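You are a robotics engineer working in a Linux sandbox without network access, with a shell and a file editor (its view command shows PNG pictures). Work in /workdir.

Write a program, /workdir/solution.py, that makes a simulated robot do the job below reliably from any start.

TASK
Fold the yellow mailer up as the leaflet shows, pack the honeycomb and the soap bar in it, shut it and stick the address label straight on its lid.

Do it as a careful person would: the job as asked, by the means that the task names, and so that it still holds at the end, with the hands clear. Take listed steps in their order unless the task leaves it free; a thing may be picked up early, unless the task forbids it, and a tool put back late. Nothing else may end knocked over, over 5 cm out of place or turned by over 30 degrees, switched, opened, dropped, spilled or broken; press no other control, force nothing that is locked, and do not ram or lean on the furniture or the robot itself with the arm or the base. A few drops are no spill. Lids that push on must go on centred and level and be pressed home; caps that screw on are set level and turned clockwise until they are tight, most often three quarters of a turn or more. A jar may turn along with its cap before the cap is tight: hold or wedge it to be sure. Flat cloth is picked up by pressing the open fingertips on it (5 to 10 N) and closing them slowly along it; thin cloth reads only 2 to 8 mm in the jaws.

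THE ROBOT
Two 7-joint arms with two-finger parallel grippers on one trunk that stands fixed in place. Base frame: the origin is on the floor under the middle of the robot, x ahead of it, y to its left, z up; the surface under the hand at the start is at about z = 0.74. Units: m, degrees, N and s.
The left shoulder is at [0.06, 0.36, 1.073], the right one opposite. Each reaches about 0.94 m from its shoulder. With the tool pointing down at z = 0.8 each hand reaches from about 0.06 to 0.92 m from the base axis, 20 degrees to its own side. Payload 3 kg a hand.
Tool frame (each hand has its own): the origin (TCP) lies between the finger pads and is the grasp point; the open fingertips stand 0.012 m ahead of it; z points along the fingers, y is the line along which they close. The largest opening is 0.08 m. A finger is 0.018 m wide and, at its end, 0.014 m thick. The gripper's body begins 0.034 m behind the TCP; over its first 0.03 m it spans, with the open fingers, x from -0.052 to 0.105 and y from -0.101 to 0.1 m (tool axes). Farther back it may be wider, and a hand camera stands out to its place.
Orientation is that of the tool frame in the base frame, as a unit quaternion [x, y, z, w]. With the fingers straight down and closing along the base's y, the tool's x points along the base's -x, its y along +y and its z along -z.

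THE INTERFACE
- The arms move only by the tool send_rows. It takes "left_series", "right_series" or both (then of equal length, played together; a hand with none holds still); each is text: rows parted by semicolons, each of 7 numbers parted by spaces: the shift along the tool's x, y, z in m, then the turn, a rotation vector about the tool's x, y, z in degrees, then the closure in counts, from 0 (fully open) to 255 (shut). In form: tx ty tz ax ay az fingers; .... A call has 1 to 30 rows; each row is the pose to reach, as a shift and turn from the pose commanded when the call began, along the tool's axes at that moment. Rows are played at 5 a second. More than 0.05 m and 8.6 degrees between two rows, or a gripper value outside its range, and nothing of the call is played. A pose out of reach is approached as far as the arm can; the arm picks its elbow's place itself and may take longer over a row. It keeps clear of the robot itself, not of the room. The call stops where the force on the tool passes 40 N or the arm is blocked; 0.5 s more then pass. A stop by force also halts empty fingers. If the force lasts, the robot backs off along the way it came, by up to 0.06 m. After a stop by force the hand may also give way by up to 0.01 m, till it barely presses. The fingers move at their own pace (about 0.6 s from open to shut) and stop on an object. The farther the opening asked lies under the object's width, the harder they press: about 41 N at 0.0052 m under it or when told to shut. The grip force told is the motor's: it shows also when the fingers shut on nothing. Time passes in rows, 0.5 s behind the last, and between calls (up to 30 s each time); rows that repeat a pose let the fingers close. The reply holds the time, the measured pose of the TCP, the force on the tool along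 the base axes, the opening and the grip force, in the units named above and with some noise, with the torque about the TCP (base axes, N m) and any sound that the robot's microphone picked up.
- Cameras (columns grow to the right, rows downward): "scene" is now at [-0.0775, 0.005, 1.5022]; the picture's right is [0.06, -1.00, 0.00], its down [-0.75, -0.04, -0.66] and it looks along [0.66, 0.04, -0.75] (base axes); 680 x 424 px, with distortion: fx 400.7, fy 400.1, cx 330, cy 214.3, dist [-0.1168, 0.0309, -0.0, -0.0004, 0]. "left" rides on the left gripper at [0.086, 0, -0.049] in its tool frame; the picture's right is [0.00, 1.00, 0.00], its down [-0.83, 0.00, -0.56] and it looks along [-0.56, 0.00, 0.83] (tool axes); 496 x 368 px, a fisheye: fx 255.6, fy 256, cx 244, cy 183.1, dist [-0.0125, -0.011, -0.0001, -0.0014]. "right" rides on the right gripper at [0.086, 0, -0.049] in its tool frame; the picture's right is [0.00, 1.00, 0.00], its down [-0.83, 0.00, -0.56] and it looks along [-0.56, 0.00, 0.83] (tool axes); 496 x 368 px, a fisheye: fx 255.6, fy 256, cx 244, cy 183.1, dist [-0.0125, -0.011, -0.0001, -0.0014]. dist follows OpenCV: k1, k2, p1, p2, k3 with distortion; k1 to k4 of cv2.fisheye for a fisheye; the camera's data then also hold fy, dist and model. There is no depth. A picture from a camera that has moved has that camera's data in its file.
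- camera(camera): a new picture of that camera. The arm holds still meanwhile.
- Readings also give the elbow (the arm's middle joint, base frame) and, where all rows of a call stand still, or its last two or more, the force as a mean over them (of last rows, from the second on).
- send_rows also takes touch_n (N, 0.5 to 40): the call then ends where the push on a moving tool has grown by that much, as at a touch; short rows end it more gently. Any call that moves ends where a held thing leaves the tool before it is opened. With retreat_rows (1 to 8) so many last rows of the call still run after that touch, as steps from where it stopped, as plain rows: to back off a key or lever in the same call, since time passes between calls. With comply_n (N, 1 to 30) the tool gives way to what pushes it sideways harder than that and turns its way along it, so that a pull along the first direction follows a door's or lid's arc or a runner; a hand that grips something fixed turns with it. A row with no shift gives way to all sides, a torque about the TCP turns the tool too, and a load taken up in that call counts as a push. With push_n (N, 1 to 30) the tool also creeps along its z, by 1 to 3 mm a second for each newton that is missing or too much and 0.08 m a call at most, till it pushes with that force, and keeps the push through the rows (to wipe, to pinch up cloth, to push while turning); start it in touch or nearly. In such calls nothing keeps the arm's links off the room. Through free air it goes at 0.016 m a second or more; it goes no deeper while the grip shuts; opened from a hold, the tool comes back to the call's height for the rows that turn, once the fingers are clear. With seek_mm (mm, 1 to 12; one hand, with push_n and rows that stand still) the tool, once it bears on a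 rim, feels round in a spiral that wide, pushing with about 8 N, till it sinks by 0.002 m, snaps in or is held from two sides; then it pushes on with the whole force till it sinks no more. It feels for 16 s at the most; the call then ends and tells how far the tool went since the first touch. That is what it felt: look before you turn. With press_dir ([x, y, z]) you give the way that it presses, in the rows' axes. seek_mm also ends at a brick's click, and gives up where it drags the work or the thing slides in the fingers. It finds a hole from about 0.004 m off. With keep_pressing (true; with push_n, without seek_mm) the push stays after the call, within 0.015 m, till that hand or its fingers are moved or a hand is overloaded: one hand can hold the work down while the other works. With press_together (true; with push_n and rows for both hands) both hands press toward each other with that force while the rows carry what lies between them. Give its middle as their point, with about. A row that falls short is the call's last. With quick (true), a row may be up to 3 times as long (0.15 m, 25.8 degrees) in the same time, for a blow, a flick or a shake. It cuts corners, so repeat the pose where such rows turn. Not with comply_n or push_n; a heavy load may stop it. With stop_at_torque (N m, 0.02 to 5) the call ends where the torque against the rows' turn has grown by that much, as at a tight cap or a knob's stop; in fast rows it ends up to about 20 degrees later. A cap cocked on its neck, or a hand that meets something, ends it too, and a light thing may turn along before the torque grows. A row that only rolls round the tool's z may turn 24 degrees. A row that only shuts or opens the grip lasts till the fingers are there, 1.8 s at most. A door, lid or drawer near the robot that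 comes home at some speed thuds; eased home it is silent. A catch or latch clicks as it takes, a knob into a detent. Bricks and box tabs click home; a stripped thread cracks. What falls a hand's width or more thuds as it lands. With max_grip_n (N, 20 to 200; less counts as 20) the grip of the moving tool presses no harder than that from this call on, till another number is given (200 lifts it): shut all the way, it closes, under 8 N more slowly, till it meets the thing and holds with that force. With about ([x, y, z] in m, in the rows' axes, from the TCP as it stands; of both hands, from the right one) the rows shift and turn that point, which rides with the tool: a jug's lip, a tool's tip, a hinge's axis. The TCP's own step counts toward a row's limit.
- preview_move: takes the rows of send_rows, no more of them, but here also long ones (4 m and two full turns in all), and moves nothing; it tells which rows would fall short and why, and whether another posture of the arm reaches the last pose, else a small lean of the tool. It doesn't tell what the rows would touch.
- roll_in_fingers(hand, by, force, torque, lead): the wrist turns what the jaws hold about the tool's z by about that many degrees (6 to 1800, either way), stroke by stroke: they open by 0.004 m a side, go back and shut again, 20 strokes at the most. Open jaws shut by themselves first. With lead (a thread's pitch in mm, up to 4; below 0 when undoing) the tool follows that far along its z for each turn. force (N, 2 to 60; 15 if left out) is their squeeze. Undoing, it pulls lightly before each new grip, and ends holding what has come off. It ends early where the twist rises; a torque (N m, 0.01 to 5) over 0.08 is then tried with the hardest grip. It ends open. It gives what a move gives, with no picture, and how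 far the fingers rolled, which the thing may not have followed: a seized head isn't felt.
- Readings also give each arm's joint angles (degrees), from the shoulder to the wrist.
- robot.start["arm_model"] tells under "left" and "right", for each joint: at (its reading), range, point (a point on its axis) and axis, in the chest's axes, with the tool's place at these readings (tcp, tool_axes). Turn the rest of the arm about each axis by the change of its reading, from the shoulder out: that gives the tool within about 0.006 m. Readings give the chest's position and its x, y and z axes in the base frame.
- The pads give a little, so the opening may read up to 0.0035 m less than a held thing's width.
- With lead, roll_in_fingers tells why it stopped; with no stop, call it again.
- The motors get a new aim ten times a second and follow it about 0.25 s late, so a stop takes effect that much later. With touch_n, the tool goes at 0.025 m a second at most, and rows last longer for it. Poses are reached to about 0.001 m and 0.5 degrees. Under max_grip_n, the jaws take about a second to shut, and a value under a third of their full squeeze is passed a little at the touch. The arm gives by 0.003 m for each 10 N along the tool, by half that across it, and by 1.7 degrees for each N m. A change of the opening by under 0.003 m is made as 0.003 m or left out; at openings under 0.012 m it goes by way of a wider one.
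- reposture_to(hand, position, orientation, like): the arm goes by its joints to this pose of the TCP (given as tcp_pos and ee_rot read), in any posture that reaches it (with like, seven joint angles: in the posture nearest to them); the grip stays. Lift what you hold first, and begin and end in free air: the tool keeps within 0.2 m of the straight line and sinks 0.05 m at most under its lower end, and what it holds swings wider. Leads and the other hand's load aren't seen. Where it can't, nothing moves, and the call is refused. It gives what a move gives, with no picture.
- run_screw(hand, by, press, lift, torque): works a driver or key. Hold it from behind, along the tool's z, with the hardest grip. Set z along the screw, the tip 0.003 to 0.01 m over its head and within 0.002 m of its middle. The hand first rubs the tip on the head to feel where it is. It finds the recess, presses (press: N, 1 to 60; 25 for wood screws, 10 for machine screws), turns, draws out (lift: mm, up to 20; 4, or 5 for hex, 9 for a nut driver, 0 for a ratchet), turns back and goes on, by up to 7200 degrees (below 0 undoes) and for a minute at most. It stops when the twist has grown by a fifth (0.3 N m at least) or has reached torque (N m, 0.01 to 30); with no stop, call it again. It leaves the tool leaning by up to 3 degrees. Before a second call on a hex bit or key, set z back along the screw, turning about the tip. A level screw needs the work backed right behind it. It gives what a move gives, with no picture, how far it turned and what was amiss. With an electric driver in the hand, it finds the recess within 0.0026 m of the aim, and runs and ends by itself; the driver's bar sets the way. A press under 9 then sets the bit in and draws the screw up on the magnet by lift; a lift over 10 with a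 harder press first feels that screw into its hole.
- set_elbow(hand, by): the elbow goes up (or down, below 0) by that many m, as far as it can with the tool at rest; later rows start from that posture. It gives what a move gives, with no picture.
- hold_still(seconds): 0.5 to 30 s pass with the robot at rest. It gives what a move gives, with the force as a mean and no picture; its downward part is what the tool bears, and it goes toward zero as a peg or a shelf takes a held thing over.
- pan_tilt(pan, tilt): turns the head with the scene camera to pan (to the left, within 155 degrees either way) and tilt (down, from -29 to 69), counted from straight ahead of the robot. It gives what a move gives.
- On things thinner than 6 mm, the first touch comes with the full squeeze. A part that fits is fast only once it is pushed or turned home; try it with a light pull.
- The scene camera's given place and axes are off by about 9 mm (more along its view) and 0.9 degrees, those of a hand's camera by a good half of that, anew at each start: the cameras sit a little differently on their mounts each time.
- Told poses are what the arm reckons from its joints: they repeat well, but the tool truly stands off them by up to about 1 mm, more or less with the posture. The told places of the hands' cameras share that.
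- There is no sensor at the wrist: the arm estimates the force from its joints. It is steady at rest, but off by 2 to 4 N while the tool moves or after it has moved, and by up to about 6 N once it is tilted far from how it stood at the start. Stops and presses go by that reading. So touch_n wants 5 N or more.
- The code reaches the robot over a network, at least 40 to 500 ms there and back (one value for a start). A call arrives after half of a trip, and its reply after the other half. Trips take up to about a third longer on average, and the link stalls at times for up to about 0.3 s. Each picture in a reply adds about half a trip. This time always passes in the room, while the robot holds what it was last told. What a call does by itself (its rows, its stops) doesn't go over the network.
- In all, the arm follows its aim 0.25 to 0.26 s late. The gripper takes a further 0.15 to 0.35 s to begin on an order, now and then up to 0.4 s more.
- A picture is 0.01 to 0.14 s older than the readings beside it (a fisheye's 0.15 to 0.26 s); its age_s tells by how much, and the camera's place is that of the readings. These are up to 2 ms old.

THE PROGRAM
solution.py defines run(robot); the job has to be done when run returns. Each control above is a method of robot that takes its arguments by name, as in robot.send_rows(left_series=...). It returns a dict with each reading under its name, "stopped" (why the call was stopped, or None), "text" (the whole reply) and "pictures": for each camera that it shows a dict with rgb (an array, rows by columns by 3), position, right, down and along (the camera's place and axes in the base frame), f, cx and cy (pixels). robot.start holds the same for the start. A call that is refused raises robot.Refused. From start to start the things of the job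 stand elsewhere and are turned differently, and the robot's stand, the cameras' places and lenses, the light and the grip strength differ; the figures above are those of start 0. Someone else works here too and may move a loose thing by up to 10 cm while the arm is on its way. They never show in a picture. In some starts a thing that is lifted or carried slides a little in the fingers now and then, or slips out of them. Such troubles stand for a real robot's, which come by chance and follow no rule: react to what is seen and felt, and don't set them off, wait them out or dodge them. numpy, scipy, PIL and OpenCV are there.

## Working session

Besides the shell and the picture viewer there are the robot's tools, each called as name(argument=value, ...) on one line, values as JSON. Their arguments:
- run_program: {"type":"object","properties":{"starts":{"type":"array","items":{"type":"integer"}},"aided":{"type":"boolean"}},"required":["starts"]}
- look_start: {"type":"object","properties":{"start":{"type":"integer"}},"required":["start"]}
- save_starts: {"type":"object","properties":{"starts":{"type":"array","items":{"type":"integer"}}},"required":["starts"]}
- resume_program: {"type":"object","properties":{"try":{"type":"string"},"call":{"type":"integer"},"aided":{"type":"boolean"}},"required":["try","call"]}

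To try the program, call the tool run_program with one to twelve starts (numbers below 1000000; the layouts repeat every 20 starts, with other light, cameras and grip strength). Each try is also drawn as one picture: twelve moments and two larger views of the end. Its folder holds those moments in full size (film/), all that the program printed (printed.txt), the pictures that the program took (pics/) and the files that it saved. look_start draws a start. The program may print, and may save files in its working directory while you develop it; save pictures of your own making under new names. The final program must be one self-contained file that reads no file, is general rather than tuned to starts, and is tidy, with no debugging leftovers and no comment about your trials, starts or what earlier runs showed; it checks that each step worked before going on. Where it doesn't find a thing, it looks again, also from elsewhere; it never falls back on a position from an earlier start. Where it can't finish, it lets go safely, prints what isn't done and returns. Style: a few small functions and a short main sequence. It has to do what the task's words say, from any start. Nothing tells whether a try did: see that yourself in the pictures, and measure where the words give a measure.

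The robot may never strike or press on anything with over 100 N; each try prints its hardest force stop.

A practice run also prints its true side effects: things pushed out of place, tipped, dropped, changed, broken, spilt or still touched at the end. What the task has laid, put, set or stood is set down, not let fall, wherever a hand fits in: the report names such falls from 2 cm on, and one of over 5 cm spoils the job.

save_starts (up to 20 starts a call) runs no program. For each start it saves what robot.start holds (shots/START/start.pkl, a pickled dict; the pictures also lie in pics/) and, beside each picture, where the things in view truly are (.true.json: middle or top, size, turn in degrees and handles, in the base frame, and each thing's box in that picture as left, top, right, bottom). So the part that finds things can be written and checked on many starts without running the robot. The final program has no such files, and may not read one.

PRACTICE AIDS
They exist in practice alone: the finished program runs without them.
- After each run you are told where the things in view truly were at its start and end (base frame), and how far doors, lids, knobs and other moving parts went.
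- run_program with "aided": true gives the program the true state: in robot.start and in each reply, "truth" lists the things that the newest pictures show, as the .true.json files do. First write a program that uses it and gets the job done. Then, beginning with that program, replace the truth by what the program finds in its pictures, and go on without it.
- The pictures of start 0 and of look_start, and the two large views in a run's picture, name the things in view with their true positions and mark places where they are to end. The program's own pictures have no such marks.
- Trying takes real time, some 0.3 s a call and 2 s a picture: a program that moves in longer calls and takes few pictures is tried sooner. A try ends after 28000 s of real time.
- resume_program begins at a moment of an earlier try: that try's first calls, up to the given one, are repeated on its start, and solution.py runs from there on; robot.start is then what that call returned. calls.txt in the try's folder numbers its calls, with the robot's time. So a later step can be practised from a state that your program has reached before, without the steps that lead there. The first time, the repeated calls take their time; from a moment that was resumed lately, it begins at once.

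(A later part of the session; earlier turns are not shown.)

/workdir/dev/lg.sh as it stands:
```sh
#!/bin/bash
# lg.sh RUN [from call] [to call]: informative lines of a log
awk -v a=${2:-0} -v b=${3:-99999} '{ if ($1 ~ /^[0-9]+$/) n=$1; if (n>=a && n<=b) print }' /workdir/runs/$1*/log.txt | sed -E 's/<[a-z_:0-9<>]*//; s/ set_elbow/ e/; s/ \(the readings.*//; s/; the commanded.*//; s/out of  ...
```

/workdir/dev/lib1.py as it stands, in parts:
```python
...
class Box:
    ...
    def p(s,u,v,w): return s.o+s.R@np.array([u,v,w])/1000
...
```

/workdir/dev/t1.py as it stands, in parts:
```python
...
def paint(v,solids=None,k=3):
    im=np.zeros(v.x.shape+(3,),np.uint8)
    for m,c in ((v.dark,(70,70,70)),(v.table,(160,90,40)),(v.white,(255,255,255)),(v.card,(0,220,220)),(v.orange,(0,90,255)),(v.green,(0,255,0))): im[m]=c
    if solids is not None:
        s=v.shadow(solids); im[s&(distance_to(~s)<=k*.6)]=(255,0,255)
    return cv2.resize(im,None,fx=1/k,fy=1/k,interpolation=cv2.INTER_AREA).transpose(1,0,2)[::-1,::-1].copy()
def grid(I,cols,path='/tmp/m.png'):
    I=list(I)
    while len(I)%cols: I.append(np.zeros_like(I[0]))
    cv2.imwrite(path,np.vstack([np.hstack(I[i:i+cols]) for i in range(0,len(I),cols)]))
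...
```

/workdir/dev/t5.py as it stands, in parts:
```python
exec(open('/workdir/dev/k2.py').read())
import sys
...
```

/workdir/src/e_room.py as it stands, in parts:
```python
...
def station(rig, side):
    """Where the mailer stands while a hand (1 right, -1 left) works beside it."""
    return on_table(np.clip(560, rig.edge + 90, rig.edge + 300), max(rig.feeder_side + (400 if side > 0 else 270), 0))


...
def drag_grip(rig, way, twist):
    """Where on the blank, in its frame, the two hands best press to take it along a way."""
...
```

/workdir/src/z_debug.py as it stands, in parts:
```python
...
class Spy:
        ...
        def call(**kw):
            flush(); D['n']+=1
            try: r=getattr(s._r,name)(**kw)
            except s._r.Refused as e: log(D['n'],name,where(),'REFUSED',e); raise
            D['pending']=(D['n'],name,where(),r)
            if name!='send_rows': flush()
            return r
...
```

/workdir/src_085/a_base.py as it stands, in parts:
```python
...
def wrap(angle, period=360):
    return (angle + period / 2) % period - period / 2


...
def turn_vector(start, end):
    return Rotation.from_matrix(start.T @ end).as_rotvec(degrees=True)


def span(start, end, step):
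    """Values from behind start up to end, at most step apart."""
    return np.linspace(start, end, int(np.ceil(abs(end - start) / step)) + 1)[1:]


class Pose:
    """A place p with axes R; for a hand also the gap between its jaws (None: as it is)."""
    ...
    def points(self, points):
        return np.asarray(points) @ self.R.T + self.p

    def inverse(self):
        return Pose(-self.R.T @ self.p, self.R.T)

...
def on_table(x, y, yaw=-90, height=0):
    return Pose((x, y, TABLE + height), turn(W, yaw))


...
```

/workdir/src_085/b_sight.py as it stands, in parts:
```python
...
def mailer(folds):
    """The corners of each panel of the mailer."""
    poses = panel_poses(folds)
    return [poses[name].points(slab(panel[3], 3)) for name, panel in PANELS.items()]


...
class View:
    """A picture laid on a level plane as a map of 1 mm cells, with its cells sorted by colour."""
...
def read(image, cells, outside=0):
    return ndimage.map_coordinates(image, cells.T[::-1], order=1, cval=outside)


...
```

```bash
cd /workdir && for s in 119 113 108 101; do echo "== $s"; a=$(grep "STEP 3 " runs/088_start$s/log.txt | awk '{print $3}'); b=$(grep "STEP 4 " runs/088_start$s/log.txt | awk '{print $3}'); NOQ=1 dev/lg.sh 088_start$s $((a-12)) $b | grep -v crease | sed -E 's/^([0-9]+) +[a-z_:0-9]+/\1/; s/ (honey|soap|addre|label) ?\([^)]*\)//g' | cut -c1-110 | tr '\n' '|'; echo; grep -o ' lid=[-0-9]*' runs/088_start$s/log.txt | tr -d '\n'; echo; done
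```

```text
== 119
  sight 1 365.5,65.7,-89.4 err -3.5,-4.3 2.6  share 0.43|199 rlag(0,-3,-1) box(-2,4,2,-3,0)|200 llag(-1,2,6) rlag(-0,-1,-1) F=3 B=11 lid=24 box(-1,21,63,-3,35)|202 ro=63.9 box(-1,23,66,-3,37)|203 ro=48.1 lid=28 box(-1,25,69,-3,39)|204 ro=32.2 lid=30 box(-1,27,73,-3,41)|205 ro=20.5 box(-1,29,75,-3,42)|206 ro=10.6 lid=32 box(-1,31,77,-3,43)|207 ro=3.0 F=11|208 llag(-1,-1,-0) F=13 box(-1,31,78,-1,41)|209 F=52 B=6 box(-2,-11,11,-1,7)|STEP 3 209 t286 real268|211 box(-2,-9,10,0,6)|213 F=54 box(-3,-7,8,0,5)|214 B=4|216 F=56 box(-2,-4,6,0,3)|217 B=2|218 box(-3,-2,4,0,2)|219 F=58|221 box(-3,-1,2,0,0)|222 rlag(-1,-1,1)|224 rlag(-0,0,-1)|226 lid=13|227 lid=6|228 llag(-0,0,5) lid=0|229 llag(1,3,5) rlag(0,0,5) F=1 B=102 box(-3,79,62,0,102)|230 llag(-1,-1,1) lid=6|231 rlag(-0,0,1) F=-21 B=136 box(-4,101,45,0,136)|233 rlag(0,0,-1) F=44 B=65 box(-3,9,27,0,24)|234 F=59 box(-4,2,1,0,0)|236 rlag(0,1,2) F=104|237 F=111|239 F=69 box(-4,0,1,0,0)|240 rlag(-0,0,0) F=63|241 ro=32.9|  sight 3 556.4,75.4,-87.8 err -3.6,2.4 2.2 65,8 share 0.90|STEP 4 250 t363 real401|
 lid=24 lid=28 lid=30 lid=32 lid=13 lid=6 lid=0 lid=6 lid=8
== 113
  sight 1 523.9,-2.1,-89.2 err -1.1,-1.1 -0.2  share 0.47|179 llag(-0,3,7) rlag(-1,-4,-0) box(-1,3,2,-0,0)|180 F=6 B=19 lid=18 box(-1,19,57,-0,37)|181 B=28 lid=11 box(-1,18,51,-0,38)|182 ro=64.4 B=34 lid=8 box(-1,20,51,-0,41)|183 rlag(-1,-3,2) ro=48.0 B=39 lid=5 box(-1,22,51,-0,45)|184 ro=32.4 B=43 box(-1,23,51,-0,47)|185 rlag(-0,-0,-0) ro=20.6 F=4 B=38 lid=11 box(-1,26,60,-0,49)|186 ro=9.2 box(-1,27,63,-0,50)|187 ro=2.8 lid=13|188 llag(-0,1,-1) F=7 B=34 box(-1,32,67,-0,47)|190 F=54 B=15 box(-2,-4,7,-0,5)|STEP 3 190 t275 real268|193 box(-1,-3,5,0,3)|194 F=56|195 box(-1,-1,3,0,2)|197 F=59 box(-1,1,2,0,0)|199 rlag(-1,-1,3)|200 rlag(-1,0,-1)|202 lid=3|203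 B=4 lid=-0|204 llag(-0,1,6) B=1|205 rlag(-0,0,3) F=-0 B=103 box(-1,77,62,0,103)|206 llag(-0,2,-0)|208 F=-20 B=135 box(-0,102,45,0,135)|210 rlag(-0,0,1) F=43 B=64 box(-1,9,28,0,25)|211 F=58 box(-1,3,2,0,0)|213 rlag(0,1,2) F=103 lid=2|214 rlag(0,-0,0) F=111 box(-1,1,1,0,0)|216 rlag(-1,0,2) F=70|217 rlag(-1,0,-0) F=63|218 ro=32.8|  sight 3 560.9,1.7,-90.4 err -0.1,0.7 -0.4 67,0 share 0.93|STEP 4 227 t351 real405|
 lid=18 lid=11 lid=8 lid=5 lid=11 lid=13 lid=3 lid=-0 lid=2 lid=-1 lid=-3 lid=-7 lid=-1 lid=-4 lid=-6 lid=-38 lid=-18 lid=-6 lid=14 lid=39 lid=42 lid=45 lid=52 lid=61 lid=68 lid=72 lid=79 lid=85 lid=89
== 108
  sight 1 325.6,94.0,-89.4 err -0.4,-1.0 -0.4  share 0.42|164 rlag(2,-5,-2)|165 rlag(1,-2,-2) F=5 B=15 lid=21 box(-0,17,60,0,36)|167 ro=64.1 lid=23 box(-0,19,63,0,37)|168 ro=48.4 lid=25 box(-1,21,67,0,39)|169 ro=32.5 box(-1,23,70,0,41)|170 ro=20.6 lid=28 box(-1,25,73,0,43)|171 ro=9.6 box(-1,27,76,0,44)|172 ro=2.9 F=11|173 llag(-0,1,-0) box(-1,28,77,0,42)|174 F=51 B=8 box(-1,-12,10,0,8)|STEP 3 174 t250 real239|177 box(-0,-10,8,0,6)|178 F=54 B=5|179 box(-0,-8,7,0,5)|181 F=56 B=3 box(-0,-6,5,0,3)|183 box(-0,-4,3,0,1)|184 F=58|185 box(-0,-2,2,0,0)|187 rlag(2,-3,1)|190 lid=12|191 B=-0 lid=5|192 llag(-0,1,6) lid=-0|193 llag(1,5,6) rlag(1,-0,4) F=0 B=103 box(-1,77,62,0,103)|194 llag(-2,1,-0) lid=5|195 rlag(1,0,-0) F=-23 B=136 box(-0,99,45,0,138)|197 F=45 B=65 box(-0,8,27,0,24)|198 rlag(1,-2,-1) F=58 box(-1,1,1,0,0)|200 rlag(1,-1,1) F=104|201 rlag(1,-1,-0) F=111|203 F=69 box(-2,-1,2,0,0)|205 F=63|206 ro=32.8|207 rlag(1,-2,-3)|209 rlag(-1,-1,-2)|  sight 3 519.3,95.8,-90.1 err -0.7,-0.2 -0.1 65,7 share 0.92|STEP 4 215 t331 real375|
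 lid=21 lid=23 lid=25 lid=28 lid=12 lid=5 lid=-0 lid=5 lid=8 lid=10
== 101
176 llag(1,5,7) rlag(-1,-2,0) box(-0,4,2,-0,0)|178 rlag(0,1,1) F=4 B=12 lid=23 box(-0,21,62,-0,36)|180 ro=64.3 lid=25 box(-0,23,66,-0,37)|181 ro=48.5 lid=27 box(-0,25,69,-0,39)|182 ro=32.5 lid=29 box(-0,27,72,-0,41)|183 ro=20.7 box(-0,29,75,-0,42)|184 ro=9.5 lid=32 box(-0,31,77,-0,44)|185 ro=2.7 F=12 B=10|186 llag(-0,1,0) box(-0,31,79,-0,41)|188 F=51 B=6 box(-0,-9,12,-0,8)|STEP 3 188 t248 real263|191 box(-0,-7,10,0,6)|192 F=53 box(-0,-6,8,0,6)|193 box(-0,-4,7,0,5)|195 B=4|196 F=56 box(-0,-2,5,0,3)|198 B=2 box(-0,0,3,0,2)|199 F=58|200 box(-0,3,2,0,0)|202 rlag(-1,0,4)|203 rlag(-0,1,1) box(-0,1,2,0,1)|205 lid=6|206 llag(-0,2,6) lid=0|207 llag(1,5,6) rlag(-1,1,4) F=1 B=102 box(-1,80,62,0,102)|208 llag(-1,0,0) lid=6|210 F=-20 B=134 box(-0,103,46,0,134)|212 rlag(-0,1,1) F=44 B=64 box(-0,9,28,0,25)|213 F=58 box(-0,4,2,0,1)|215 F=104 box(-1,2,1,0,0)|216 F=111|218 F=70 box(-1,0,1,0,0)|219 F=63|220 ro=32.8|  sight 3 607.8,1.5,-90.0 err -1.2,1.5 0.0 66,8 share 0.92|STEP 4 229 t327 real394|
 lid=23 lid=25 lid=27 lid=29 lid=32 lid=6 lid=0 lid=6 lid=8
```

```bash
cd /workdir
ls runs/088_start119/pics | head -24 | tr '\n' ' '; cat runs/088_start119/pics/$(ls runs/088_start119/pics | grep json | head -1) | head -c 600; echo; cat dev/t1.py | head -40; for s in 119 113 102 103; do echo "== $s"; a=$(grep "STEP 1 " runs/088_start$s/log.txt | awk '{print $3}'); b=$(grep "STEP 3 " runs/088_start$s/log.txt | awk '{print $3}'); NOQ=1 dev/lg.sh 088_start$s $a ${b:-999} | grep -B4 -A1 TROUBLE | cut -c1-150; done
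```

```text
000_left.json 000_left.png 000_right.json 000_right.png 000_scene.json 000_scene.png 008_scene.json 008_scene.png 014_left.json 014_left.png 018_left.json 018_left.png 023_left.json 023_left.png 032_right.json 032_right.png 036_right.json 036_right.png 041_right.json 041_right.png 047_scene.json 047_scene.png 049_scene.json 049_scene.png {"position": [0.3971, 0.2231, 1.1099], "right": [-0.0015, 1.0, -0.0], "down": [0.8273, 0.0013, 0.5618], "along": [0.5618, 0.0008, -0.8273], "f": 255.6, "cx": 244.0, "cy": 183.1, "fy": 256.0, "dist": [-0.0125, -0.011, -0.0001, -0.0014], "model": "fisheye", "age_s": 0.246}
exec(open('/workdir/src/a_base.py').read()); exec(open('/workdir/src/b_sight.py').read())
import pickle,json,glob,time,sys
def paint(v,solids=None,k=3):
    im=np.zeros(v.x.shape+(3,),np.uint8)
    for m,c in ((v.dark,(70,70,70)),(v.table,(160,90,40)),(v.white,(255,255,255)),(v.card,(0,220,220)),(v.orange,(0,90,255)),(v.green,(0,255,0))): im[m]=c
    if solids is not None:
        s=v.shadow(solids); im[s&(distance_to(~s)<=k*.6)]=(255,0,255)
    return cv2.resize(im,None,fx=1/k,fy=1/k,interpolation=cv2.INTER_AREA).transpose(1,0,2)[::-1,::-1].copy()
def grid(I,cols,path='/tmp/m.png'):
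    I=list(I)
    while len(I)%cols: I.append(np.zeros_like(I[0]))
    cv2.imwrite(path,np.vstack([np.hstack(I[i:i+cols]) for i in range(0,len(I),cols)]))
if __name__=='__main__':
    I=[]
    for i in range(20):
        st=pickle.load(open('shots/%d/start.pkl'%i,'rb')); T={t['name']:t for t in json.load(open(glob.glob('shots/%d/pics/*scene*.true.json'%i)[0]))['things']}
        t0=time.time(); v=View(st['pictures']['scene'],Pose(),(600,50),550)
        o=Outline(v,v.card,v.table); x,sh=locate(o,lambda:mailer({}),(600,50,0),range(0,360,10))
        m=T['yellow mailer']; print(i,np.round(x[:2]-np.array(m['centre'][:2])*1000,1),round(wrap(x[2]-m['yaw']),1),round(sh,2),round(time.time()-t0,1))
        I.append(paint(v,[on_table(*x).points(s) for s in mailer({})],3.6))
    grid(I,5)
== 119
  good soap bar ('544,269,-144', 'err -2.5,5.6 2.0', 0.91)
75  pick:716 lo=44.6 soap (96,351,9,-149,0)
76  park_goods:741 soap (113,407,37,-109,0)
77  park_goods:741 lo=39.8 soap (128,456,9,-72,0) ! stopped in row 5 (left hand): the held thing left the tool
TROUBLE stopped in row 5 (left hand): the held thing left the tool
78  let_go:637 lo=54.7
--
110  drag:774 lo=0.0 ro=0.0
113  drag:775 llag(-0,-0,6) rlag(0,-0,6)
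  sight 1 481.3,-90.3,7.5 err 3.3,1.7 2.5  share 0.64
118  drag:777 box(19,39,2,-2,0) ! stopped in row 7 (right hand): the force on the tool passed its limit at 42 N
TROUBLE stopped in row 7 (right hand): the force on the tool passed its limit at 42 N
119  let_go:637 llag(-0,-0,0) lo=15.0 rlag(0,0,0)
== 113
92  drag:774 lo=0.0 rlag(-1,1,-3) ro=0.0
94  drag:775 llag(0,-0,6) rlag(-1,-0,6)
  sight 1 735.4,-33.2,78.0 err -0.6,0.8 0.0  share 0.56
98  drag:777 ro=9.0 box(-33,80,2,-38,0) ! stopped in row 19 (right hand): the force on the tool passed its limit at 40 N
TROUBLE stopped in row 19 (right hand): the force on the tool passed its limit at 40 N
99  let_go:637 llag(-0,0,0) lo=15.0 rlag(0,0,-0) ro=0.0
== 102
66  pick:710 lo=79.6
  good soap bar ('820,356,-47', 'err 1.1,1.6 -0.7', 0.93)
69  pick:714 soap (60,-298,9,-2,0)
70  pick:715 ! stopped in row 1 (left hand): the force on the tool changed by as much as was asked
TROUBLE stopped in row 1 (left hand): the force on the tool changed by as much as was asked
71  let_go:637 llag(-0,1,-0) rlag(0,0,0)
--
110  drag:774 llag(-2,1,2) lo=0.0 ro=0.0
112  drag:775 llag(-0,2,6) rlag(-1,1,6)
  sight 1 698.7,130.3,134.5 err 0.7,-0.7 -0.5  share 0.49
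116  drag:777 lo=2.4 box(-16,4,1,2,0) ! stopped in row 4 (left hand): the force on the tool passed its limit at 40 N
TROUBLE stopped in row 4 (left hand): the force on the tool passed its limit at 40 N
117  let_go:637 llag(-0,-0,-0) lo=16.9 rlag(0,0,0)
--
131  drag:774 lo=0.0 ro=0.0 box(0,-0,2,1,0)
133  drag:775 llag(0,-1,6) rlag(1,-0,6)
  sight 1 707.4,115.6,135.4 err 0.4,-0.4 -0.6  share 0.50
137  drag:777 lo=2.4 box(-36,11,1,2,0) ! stopped in row 7 (left hand): the force on the tool passed its limit at 40 N
TROUBLE stopped in row 7 (left hand): the force on the tool passed its limit at 40 N
138  let_go:637 llag(-0,-0,0) lo=16.9 rlag(-0,0,0)
== 103
  good honeycomb ('331,347,5', 'err -2.3,-2.6 0.7', 0.91)
55  pick:714 honey(259,-197,10,29,0)
56 e pick:714 honey(258,-167,10,32,0)
57  pick:715 ! stopped in row 1 (left hand): the force on the tool changed by as much as was asked
TROUBLE stopped in row 1 (left hand): the force on the tool changed by as much as was asked
58  let_go:637 rlag(-0,0,-0)
--
113  drag:774 lo=0.0 ro=0.0
116  drag:775 llag(1,-1,6) rlag(0,2,6)
  sight 1 459.8,5.6,156.4 err -3.2,-0.4 1.4  share 0.70
120  drag:777 box(-5,-46,2,-1,0) ! stopped in row 7 (right hand): the force on the tool passed its limit at 46 N
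TROUBLE stopped in row 7 (right hand): the force on the tool passed its limit at 46 N
121  let_go:637 llag(0,0,0) lo=15.0 rlag(0,0,0)
--
160  drag:777 llag(4,0,6) box(23,6,1,32,0)
163  drag:777 llag(2,0,6) rlag(-5,2,6) box(106,7,1,58,0)
165  drag:779 llag(0,-1,-2) rlag(0,0,-0) box(-19,14,2,-18,0)
166  look:678 ! stopped in row 2 (left hand): the arm was blocked (arm near the robot's body)
TROUBLE stopped in row 2 (left hand): the arm was blocked (arm near the robot's body)
167  let_go:637 lo=15.0
169  let_go:638 ! stopped in row 2 (left hand): the arm was blocked (arm near the robot's body)
TROUBLE stopped in row 2 (left hand): the arm was blocked (arm near the robot's body)
```

```bash
cd /workdir && cat > dev/pc.py <<'E'
"""pc.py RUN call [call..] : path of the picture taken at a call (n-th camera call)"""
import sys,glob,re,cv2,numpy as np
def pics(run):
    d=glob.glob('/workdir/runs/'+run)[0]
    calls=[int(l.split()[0]) for l in open(d+'/calls.txt') if l.split()[-1]=='camera']
    return dict(zip(calls,[p for p in sorted(glob.glob(d+'/pics/*.png'),key=lambda p:int(p.split('/')[-1].split('_')[0])) if not p.split('/')[-1].startswith('000')]))
def near(run,call,cam=''):
    P={k:v for k,v in pics(run).items() if cam in v.split('/')[-1]}; return P[max(k for k in P if k<=call)]
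if __name__=='__main__':
    I=[]
    for a in sys.argv[2:]:
        r,c,*cam=a.split(':'); im=cv2.imread(near(r,int(c),*cam)); t=np.zeros((424,680,3),np.uint8); t[:im.shape[0],:im.shape[1]]=im; I.append(t)
    n=int(sys.argv[1])
    while len(I)%n: I.append(I[0]*0)
    cv2.imwrite('/tmp/m.png',np.vstack([np.hstack(I[i:i+n]) for i in range(0,len(I),n)]))
E
python3 dev/pc.py 2 088_start119:118 088_start113:98 088_start102:116 088_start103:120
```

```text
(no output)
```

View /tmp/m.png

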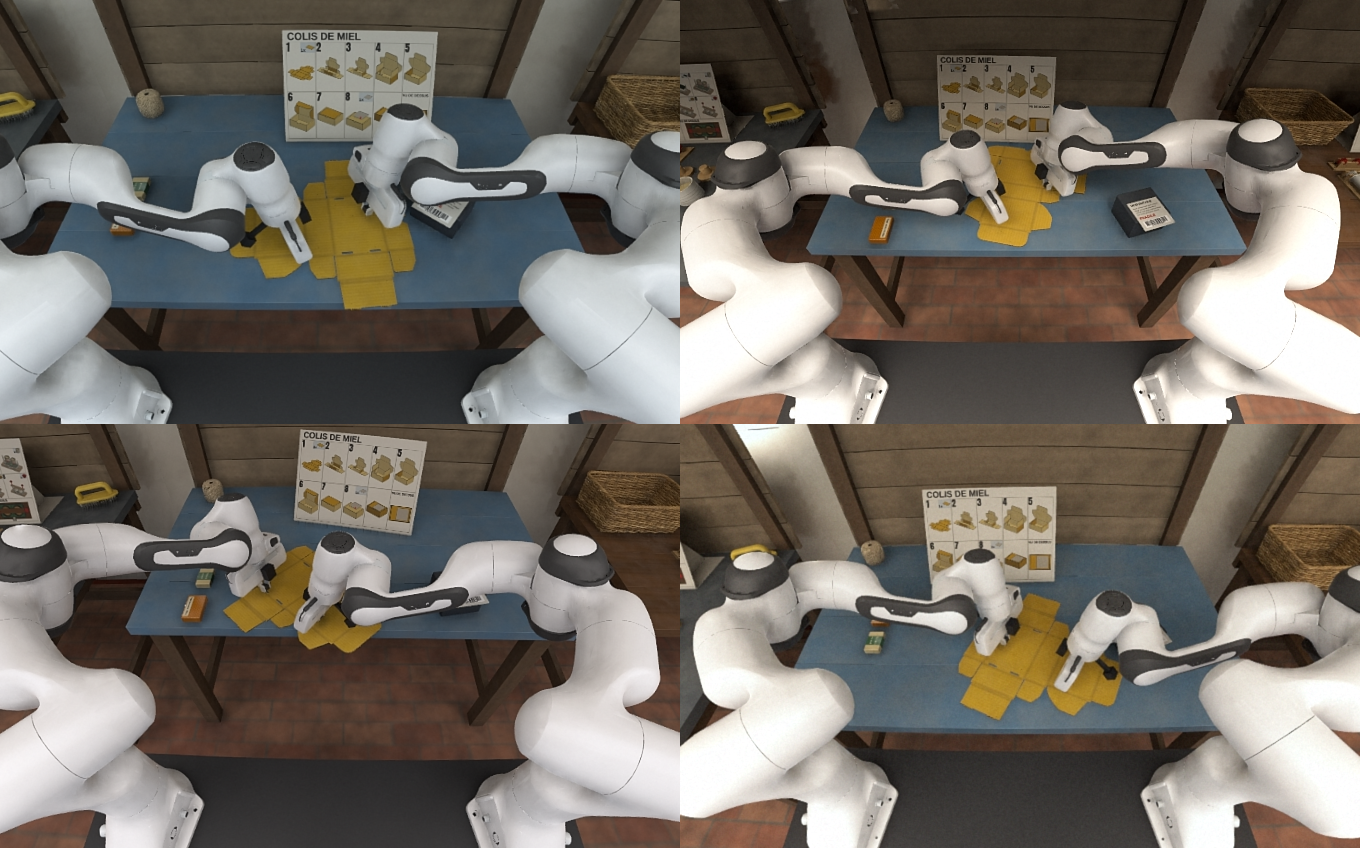

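```bash
cd /workdir && cat > /tmp/d.py <<'E'
exec(open('/workdir/dev/k2.py').read())
class A: pass
for name,box,edge,fs in (('119',(479,-91,7),262,-202),('113',(736,-34,78),420,-306),('102',(698,131,135),520,-271),('103',(461,6,156),215,-254),('108',(436,30,4),222,-175),('101',(741,43,73),518,-296)):
    rig=A(); rig.edge=edge; rig.feeder_side=fs; rig.box=on_table(*box); l,r=A(),A(); l.shoulder=np.array([60,360]); r.shoulder=np.array([60,-360]); rig.arms=l,r
    y=station(rig,-1).p[1]; goal=on_table(min(edge+101,max(560,edge+45)),y); twist=wrap(goal.yaw-rig.box.yaw); stroke=twist/np.ceil(abs(twist)/80)
    way=[on_table(np.clip(600,edge+180,edge+250),y,rig.box.yaw+a)*Pose((0,-60,0)) for a in (0,*span(0,stroke,4))]
    g=drag_grip(rig,[rig.box]+way,stroke); ends=g.points([(-105,0,0),(105,0,0)])
    d=(rig.box*g).inverse().R@(way[0].p-rig.box.p)
    print(name,'L,R on card',ends[:,:2].round().tolist(),'first move in grip frame',d[:2].round(),'stroke',round(stroke))
E
python3 /tmp/d.py; for s in 119:110:118 103:113:120 102:110:116; do IFS=: read a b c <<<$s; sed -n "${b},${c}p" runs/088_start$a/calls.txt | tr '\n' ' '; dev/lg.sh 088_start$a $b $c | grep -o '[lr]q([^)]*)' | tr '\n' ' '; echo; done
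cat > dev/t6.py <<'E'
exec(open('/workdir/dev/t1.py').read().split("if __name__")[0]); sys.path.insert(0,'/workdir/dev'); import pc
def load(p):
    d=json.load(open(p[:-4]+'.json')); d['rgb']=cv2.imread(p)[:,:,::-1].copy(); d.setdefault('model','pinhole'); return d
def state(run,i):
    x=[x for x in map(eval,open(glob.glob('/workdir/runs/'+run)[0]+'/states.txt')) if x[0]==i][0]
    def un(x):
        if isinstance(x,tuple) and x[:1]==('P',): return Pose(x[1],np.array(x[2]),x[3])
        return {k:un(v) for k,v in x.items()} if isinstance(x,dict) else x
    return x[1],un(x[2])['rig']
def cam(p): return p.split('_')[-1][:-4]
if __name__=='__main__':
    run=sys.argv[1]; n,R=state(run,1); P=[p for c,p in pc.pics(run).items() if c<=n][:9]; mid=R['box'].points((0,60,0))[:2]
    print(R['box'].p,R['box'].yaw,{k:(m.p.round(1).tolist(),turn_vector(np.eye(3),m.R).round(2).tolist()) for k,m in R['mounts'].items()})
    I=[]
    for p in P[1:7]+P[8:9]:
        v=View(load(p),R['mounts'][cam(p)],mid,340); I.append(paint(v,[R['box'].points(s) for s in mailer({})],2))
    I.append(cv2.resize(cv2.imread(P[2]),I[0].shape[:2])); grid(I,4)
E
python3 dev/t6.py 088_start119
```

```text
119 L,R on card [[-31.0, 160.0], [31.0, -40.0]] first move in grip frame [-74.  78.] stroke -48
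113 L,R on card [[60.0, 187.0], [-100.0, 53.0]] first move in grip frame [-55. -58.] stroke -56
102 L,R on card [[80.0, -43.0], [40.0, 163.0]] first move in grip frame [49. 86.] stroke 68
103 L,R on card [[-8.0, -45.0], [8.0, 165.0]] first move in grip frame [-71.  -6.] stroke 57
108 L,R on card [[-35.0, 159.0], [35.0, -39.0]] first move in grip frame [11. 39.] stroke -47
101 L,R on card [[25.0, 193.0], [-125.0, 47.0]] first move in grip frame [ 60. -15.] stroke -54
110 152.9 s send_rows 111 154.2 s set_elbow 112 155.6 s set_elbow 113 157.4 s send_rows 114 158.4 s set_elbow 115 159.4 s set_elbow 116 160.5 s hold_still 117 160.6 s camera 118 162.7 s send_rows 
113 183.1 s send_rows 114 184.4 s set_elbow 115 186.4 s set_elbow 116 188.3 s send_rows 117 189.6 s set_elbow 118 190.9 s hold_still 119 191.2 s camera 120 193.7 s send_rows 
110 162.4 s send_rows 111 164.0 s set_elbow 112 165.8 s send_rows 113 166.8 s set_elbow 114 168.0 s hold_still 115 168.1 s camera 116 169.8 s send_rows 
[481.01705197 -90.14786519 740.        ] 7.496780353924585 {'left': ([-5.3, 0.6, -0.0], [0.03, 1.16, -1.67]), 'right': ([-10.2, -1.3, -5.1], [-0.41, 1.51, -1.91]), 'scene': ([32.6, 8.7, -2.1], [0.25, -0.36, -1.79])}
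```

View /tmp/m.png

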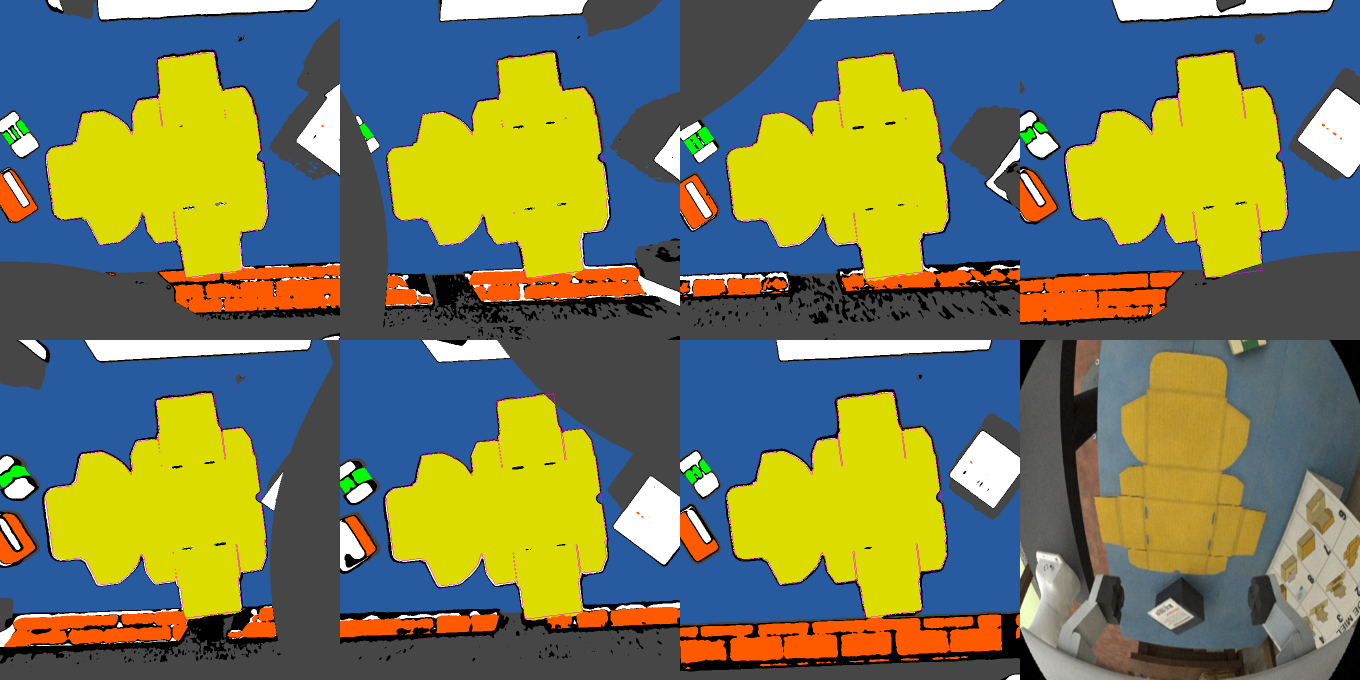

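```bash
cd /workdir && grep -E "good" runs/088_start106/log.txt | head -3; NOQ=1 dev/lg.sh 088_start108 440 | cut -c1-150; cat > /tmp/d.py <<'E'
exec(open('/workdir/dev/t6.py').read().split("if __name__")[0])
n,R=state('088_start106',1); p=pc.near('088_start106',73,'scene'); v=View(load(p),R['mounts']['scene'],(R['edge']+280,340),340,15)
I=[cv2.imread(p),cv2.copyMakeBorder(paint(v,None,680/424),0,0,0,256,0)]
p=pc.near('088_start108',502,'scene'); n,R=state('088_start108',7); v=View(load(p),R['mounts']['scene'],(600,200),380)
I+=[cv2.imread(p),cv2.copyMakeBorder(paint(v,None,760/424),0,0,0,256,0)]
grid(I,2)
E
python3 /tmp/d.py
```

```text
48 wait look_for_goods:649
49 camera look_for_goods:649
  good honeycomb ('377,401,-148', 'err 1.0,-0.9 -3.3', 0.86)
440  press_home:1043 Lt=89 Li=91
441  press_home:1043 llag(-2,2,11)
444  press_home:1044 llag(-0,0,-1) lo=29.6
447  close_left_side:1059 rlag(-0,1,-1) ro=76.6 F=91 box(-2,4,1,1,0)
STEP 7 447 t679 real972
448  look:678 rlag(0,3,-2)
  sight 3 527.1,98.0,-89.0 err 0.1,-1.0 0.0 92,3 share 0.83
456  grip_front_wall:913 lo=35.7 B=90 box(3,1,1,-1,0)
  sight 1 528.1,94.3,-90.1 err 0.1,-0.7 -0.1 93,4 share 0.79
464  grip_front_wall:918 lo=2.9
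465  bring:934 box(1,1,2,0,0)
467  leave_front_wall:923 lo=32.8
  sight 3 523.5,222.8,-90.2 err 0.5,-1.2 -0.2 91,7 share 0.78
477  grip_front_wall:913 lo=36.0 lid=10 box(6,8,1,-4,0)
  sight 1 531.6,215.8,-94.5 err 0.6,-1.2 -0.5 93,8 share 0.72
TROUBLE the mailer has been moved need_unmoved:687
483  let_go:637 lo=51.0
485  let_go:637 rlag(0,0,0) ro=79.5
488  rest:577 rlag(-1,1,-3)
490  look:680 rlag(2,1,-0)
  sight 3 531.5,216.2,-94.3 err 0.5,-0.8 -0.3 90,9 share 0.74
497  grip_front_wall:913 lo=36.0 box(8,20,1,-10,0)
  sight 1 551.0,205.6,-104.6 err -0.0,-1.4 -0.6 92,8 share 0.74
TROUBLE the mailer has been moved need_unmoved:687Traceback (most recent call last):
  File "/tmp/d.py", line 1, in <module>
    exec(open('/workdir/dev/t6.py').read().split("if __name__")[0])
    ~~~~^^^^^^^^^^^^^^^^^^^^^^^^^^^^^^^^^^^^^^^^^^^^^^^^^^^^^^^^^^^
  File "<string>", line 1
    exec(open('/workdir/dev/t1.py').read().split("
                                                 ^
SyntaxError: unterminated string literal (detected at line 1)
```

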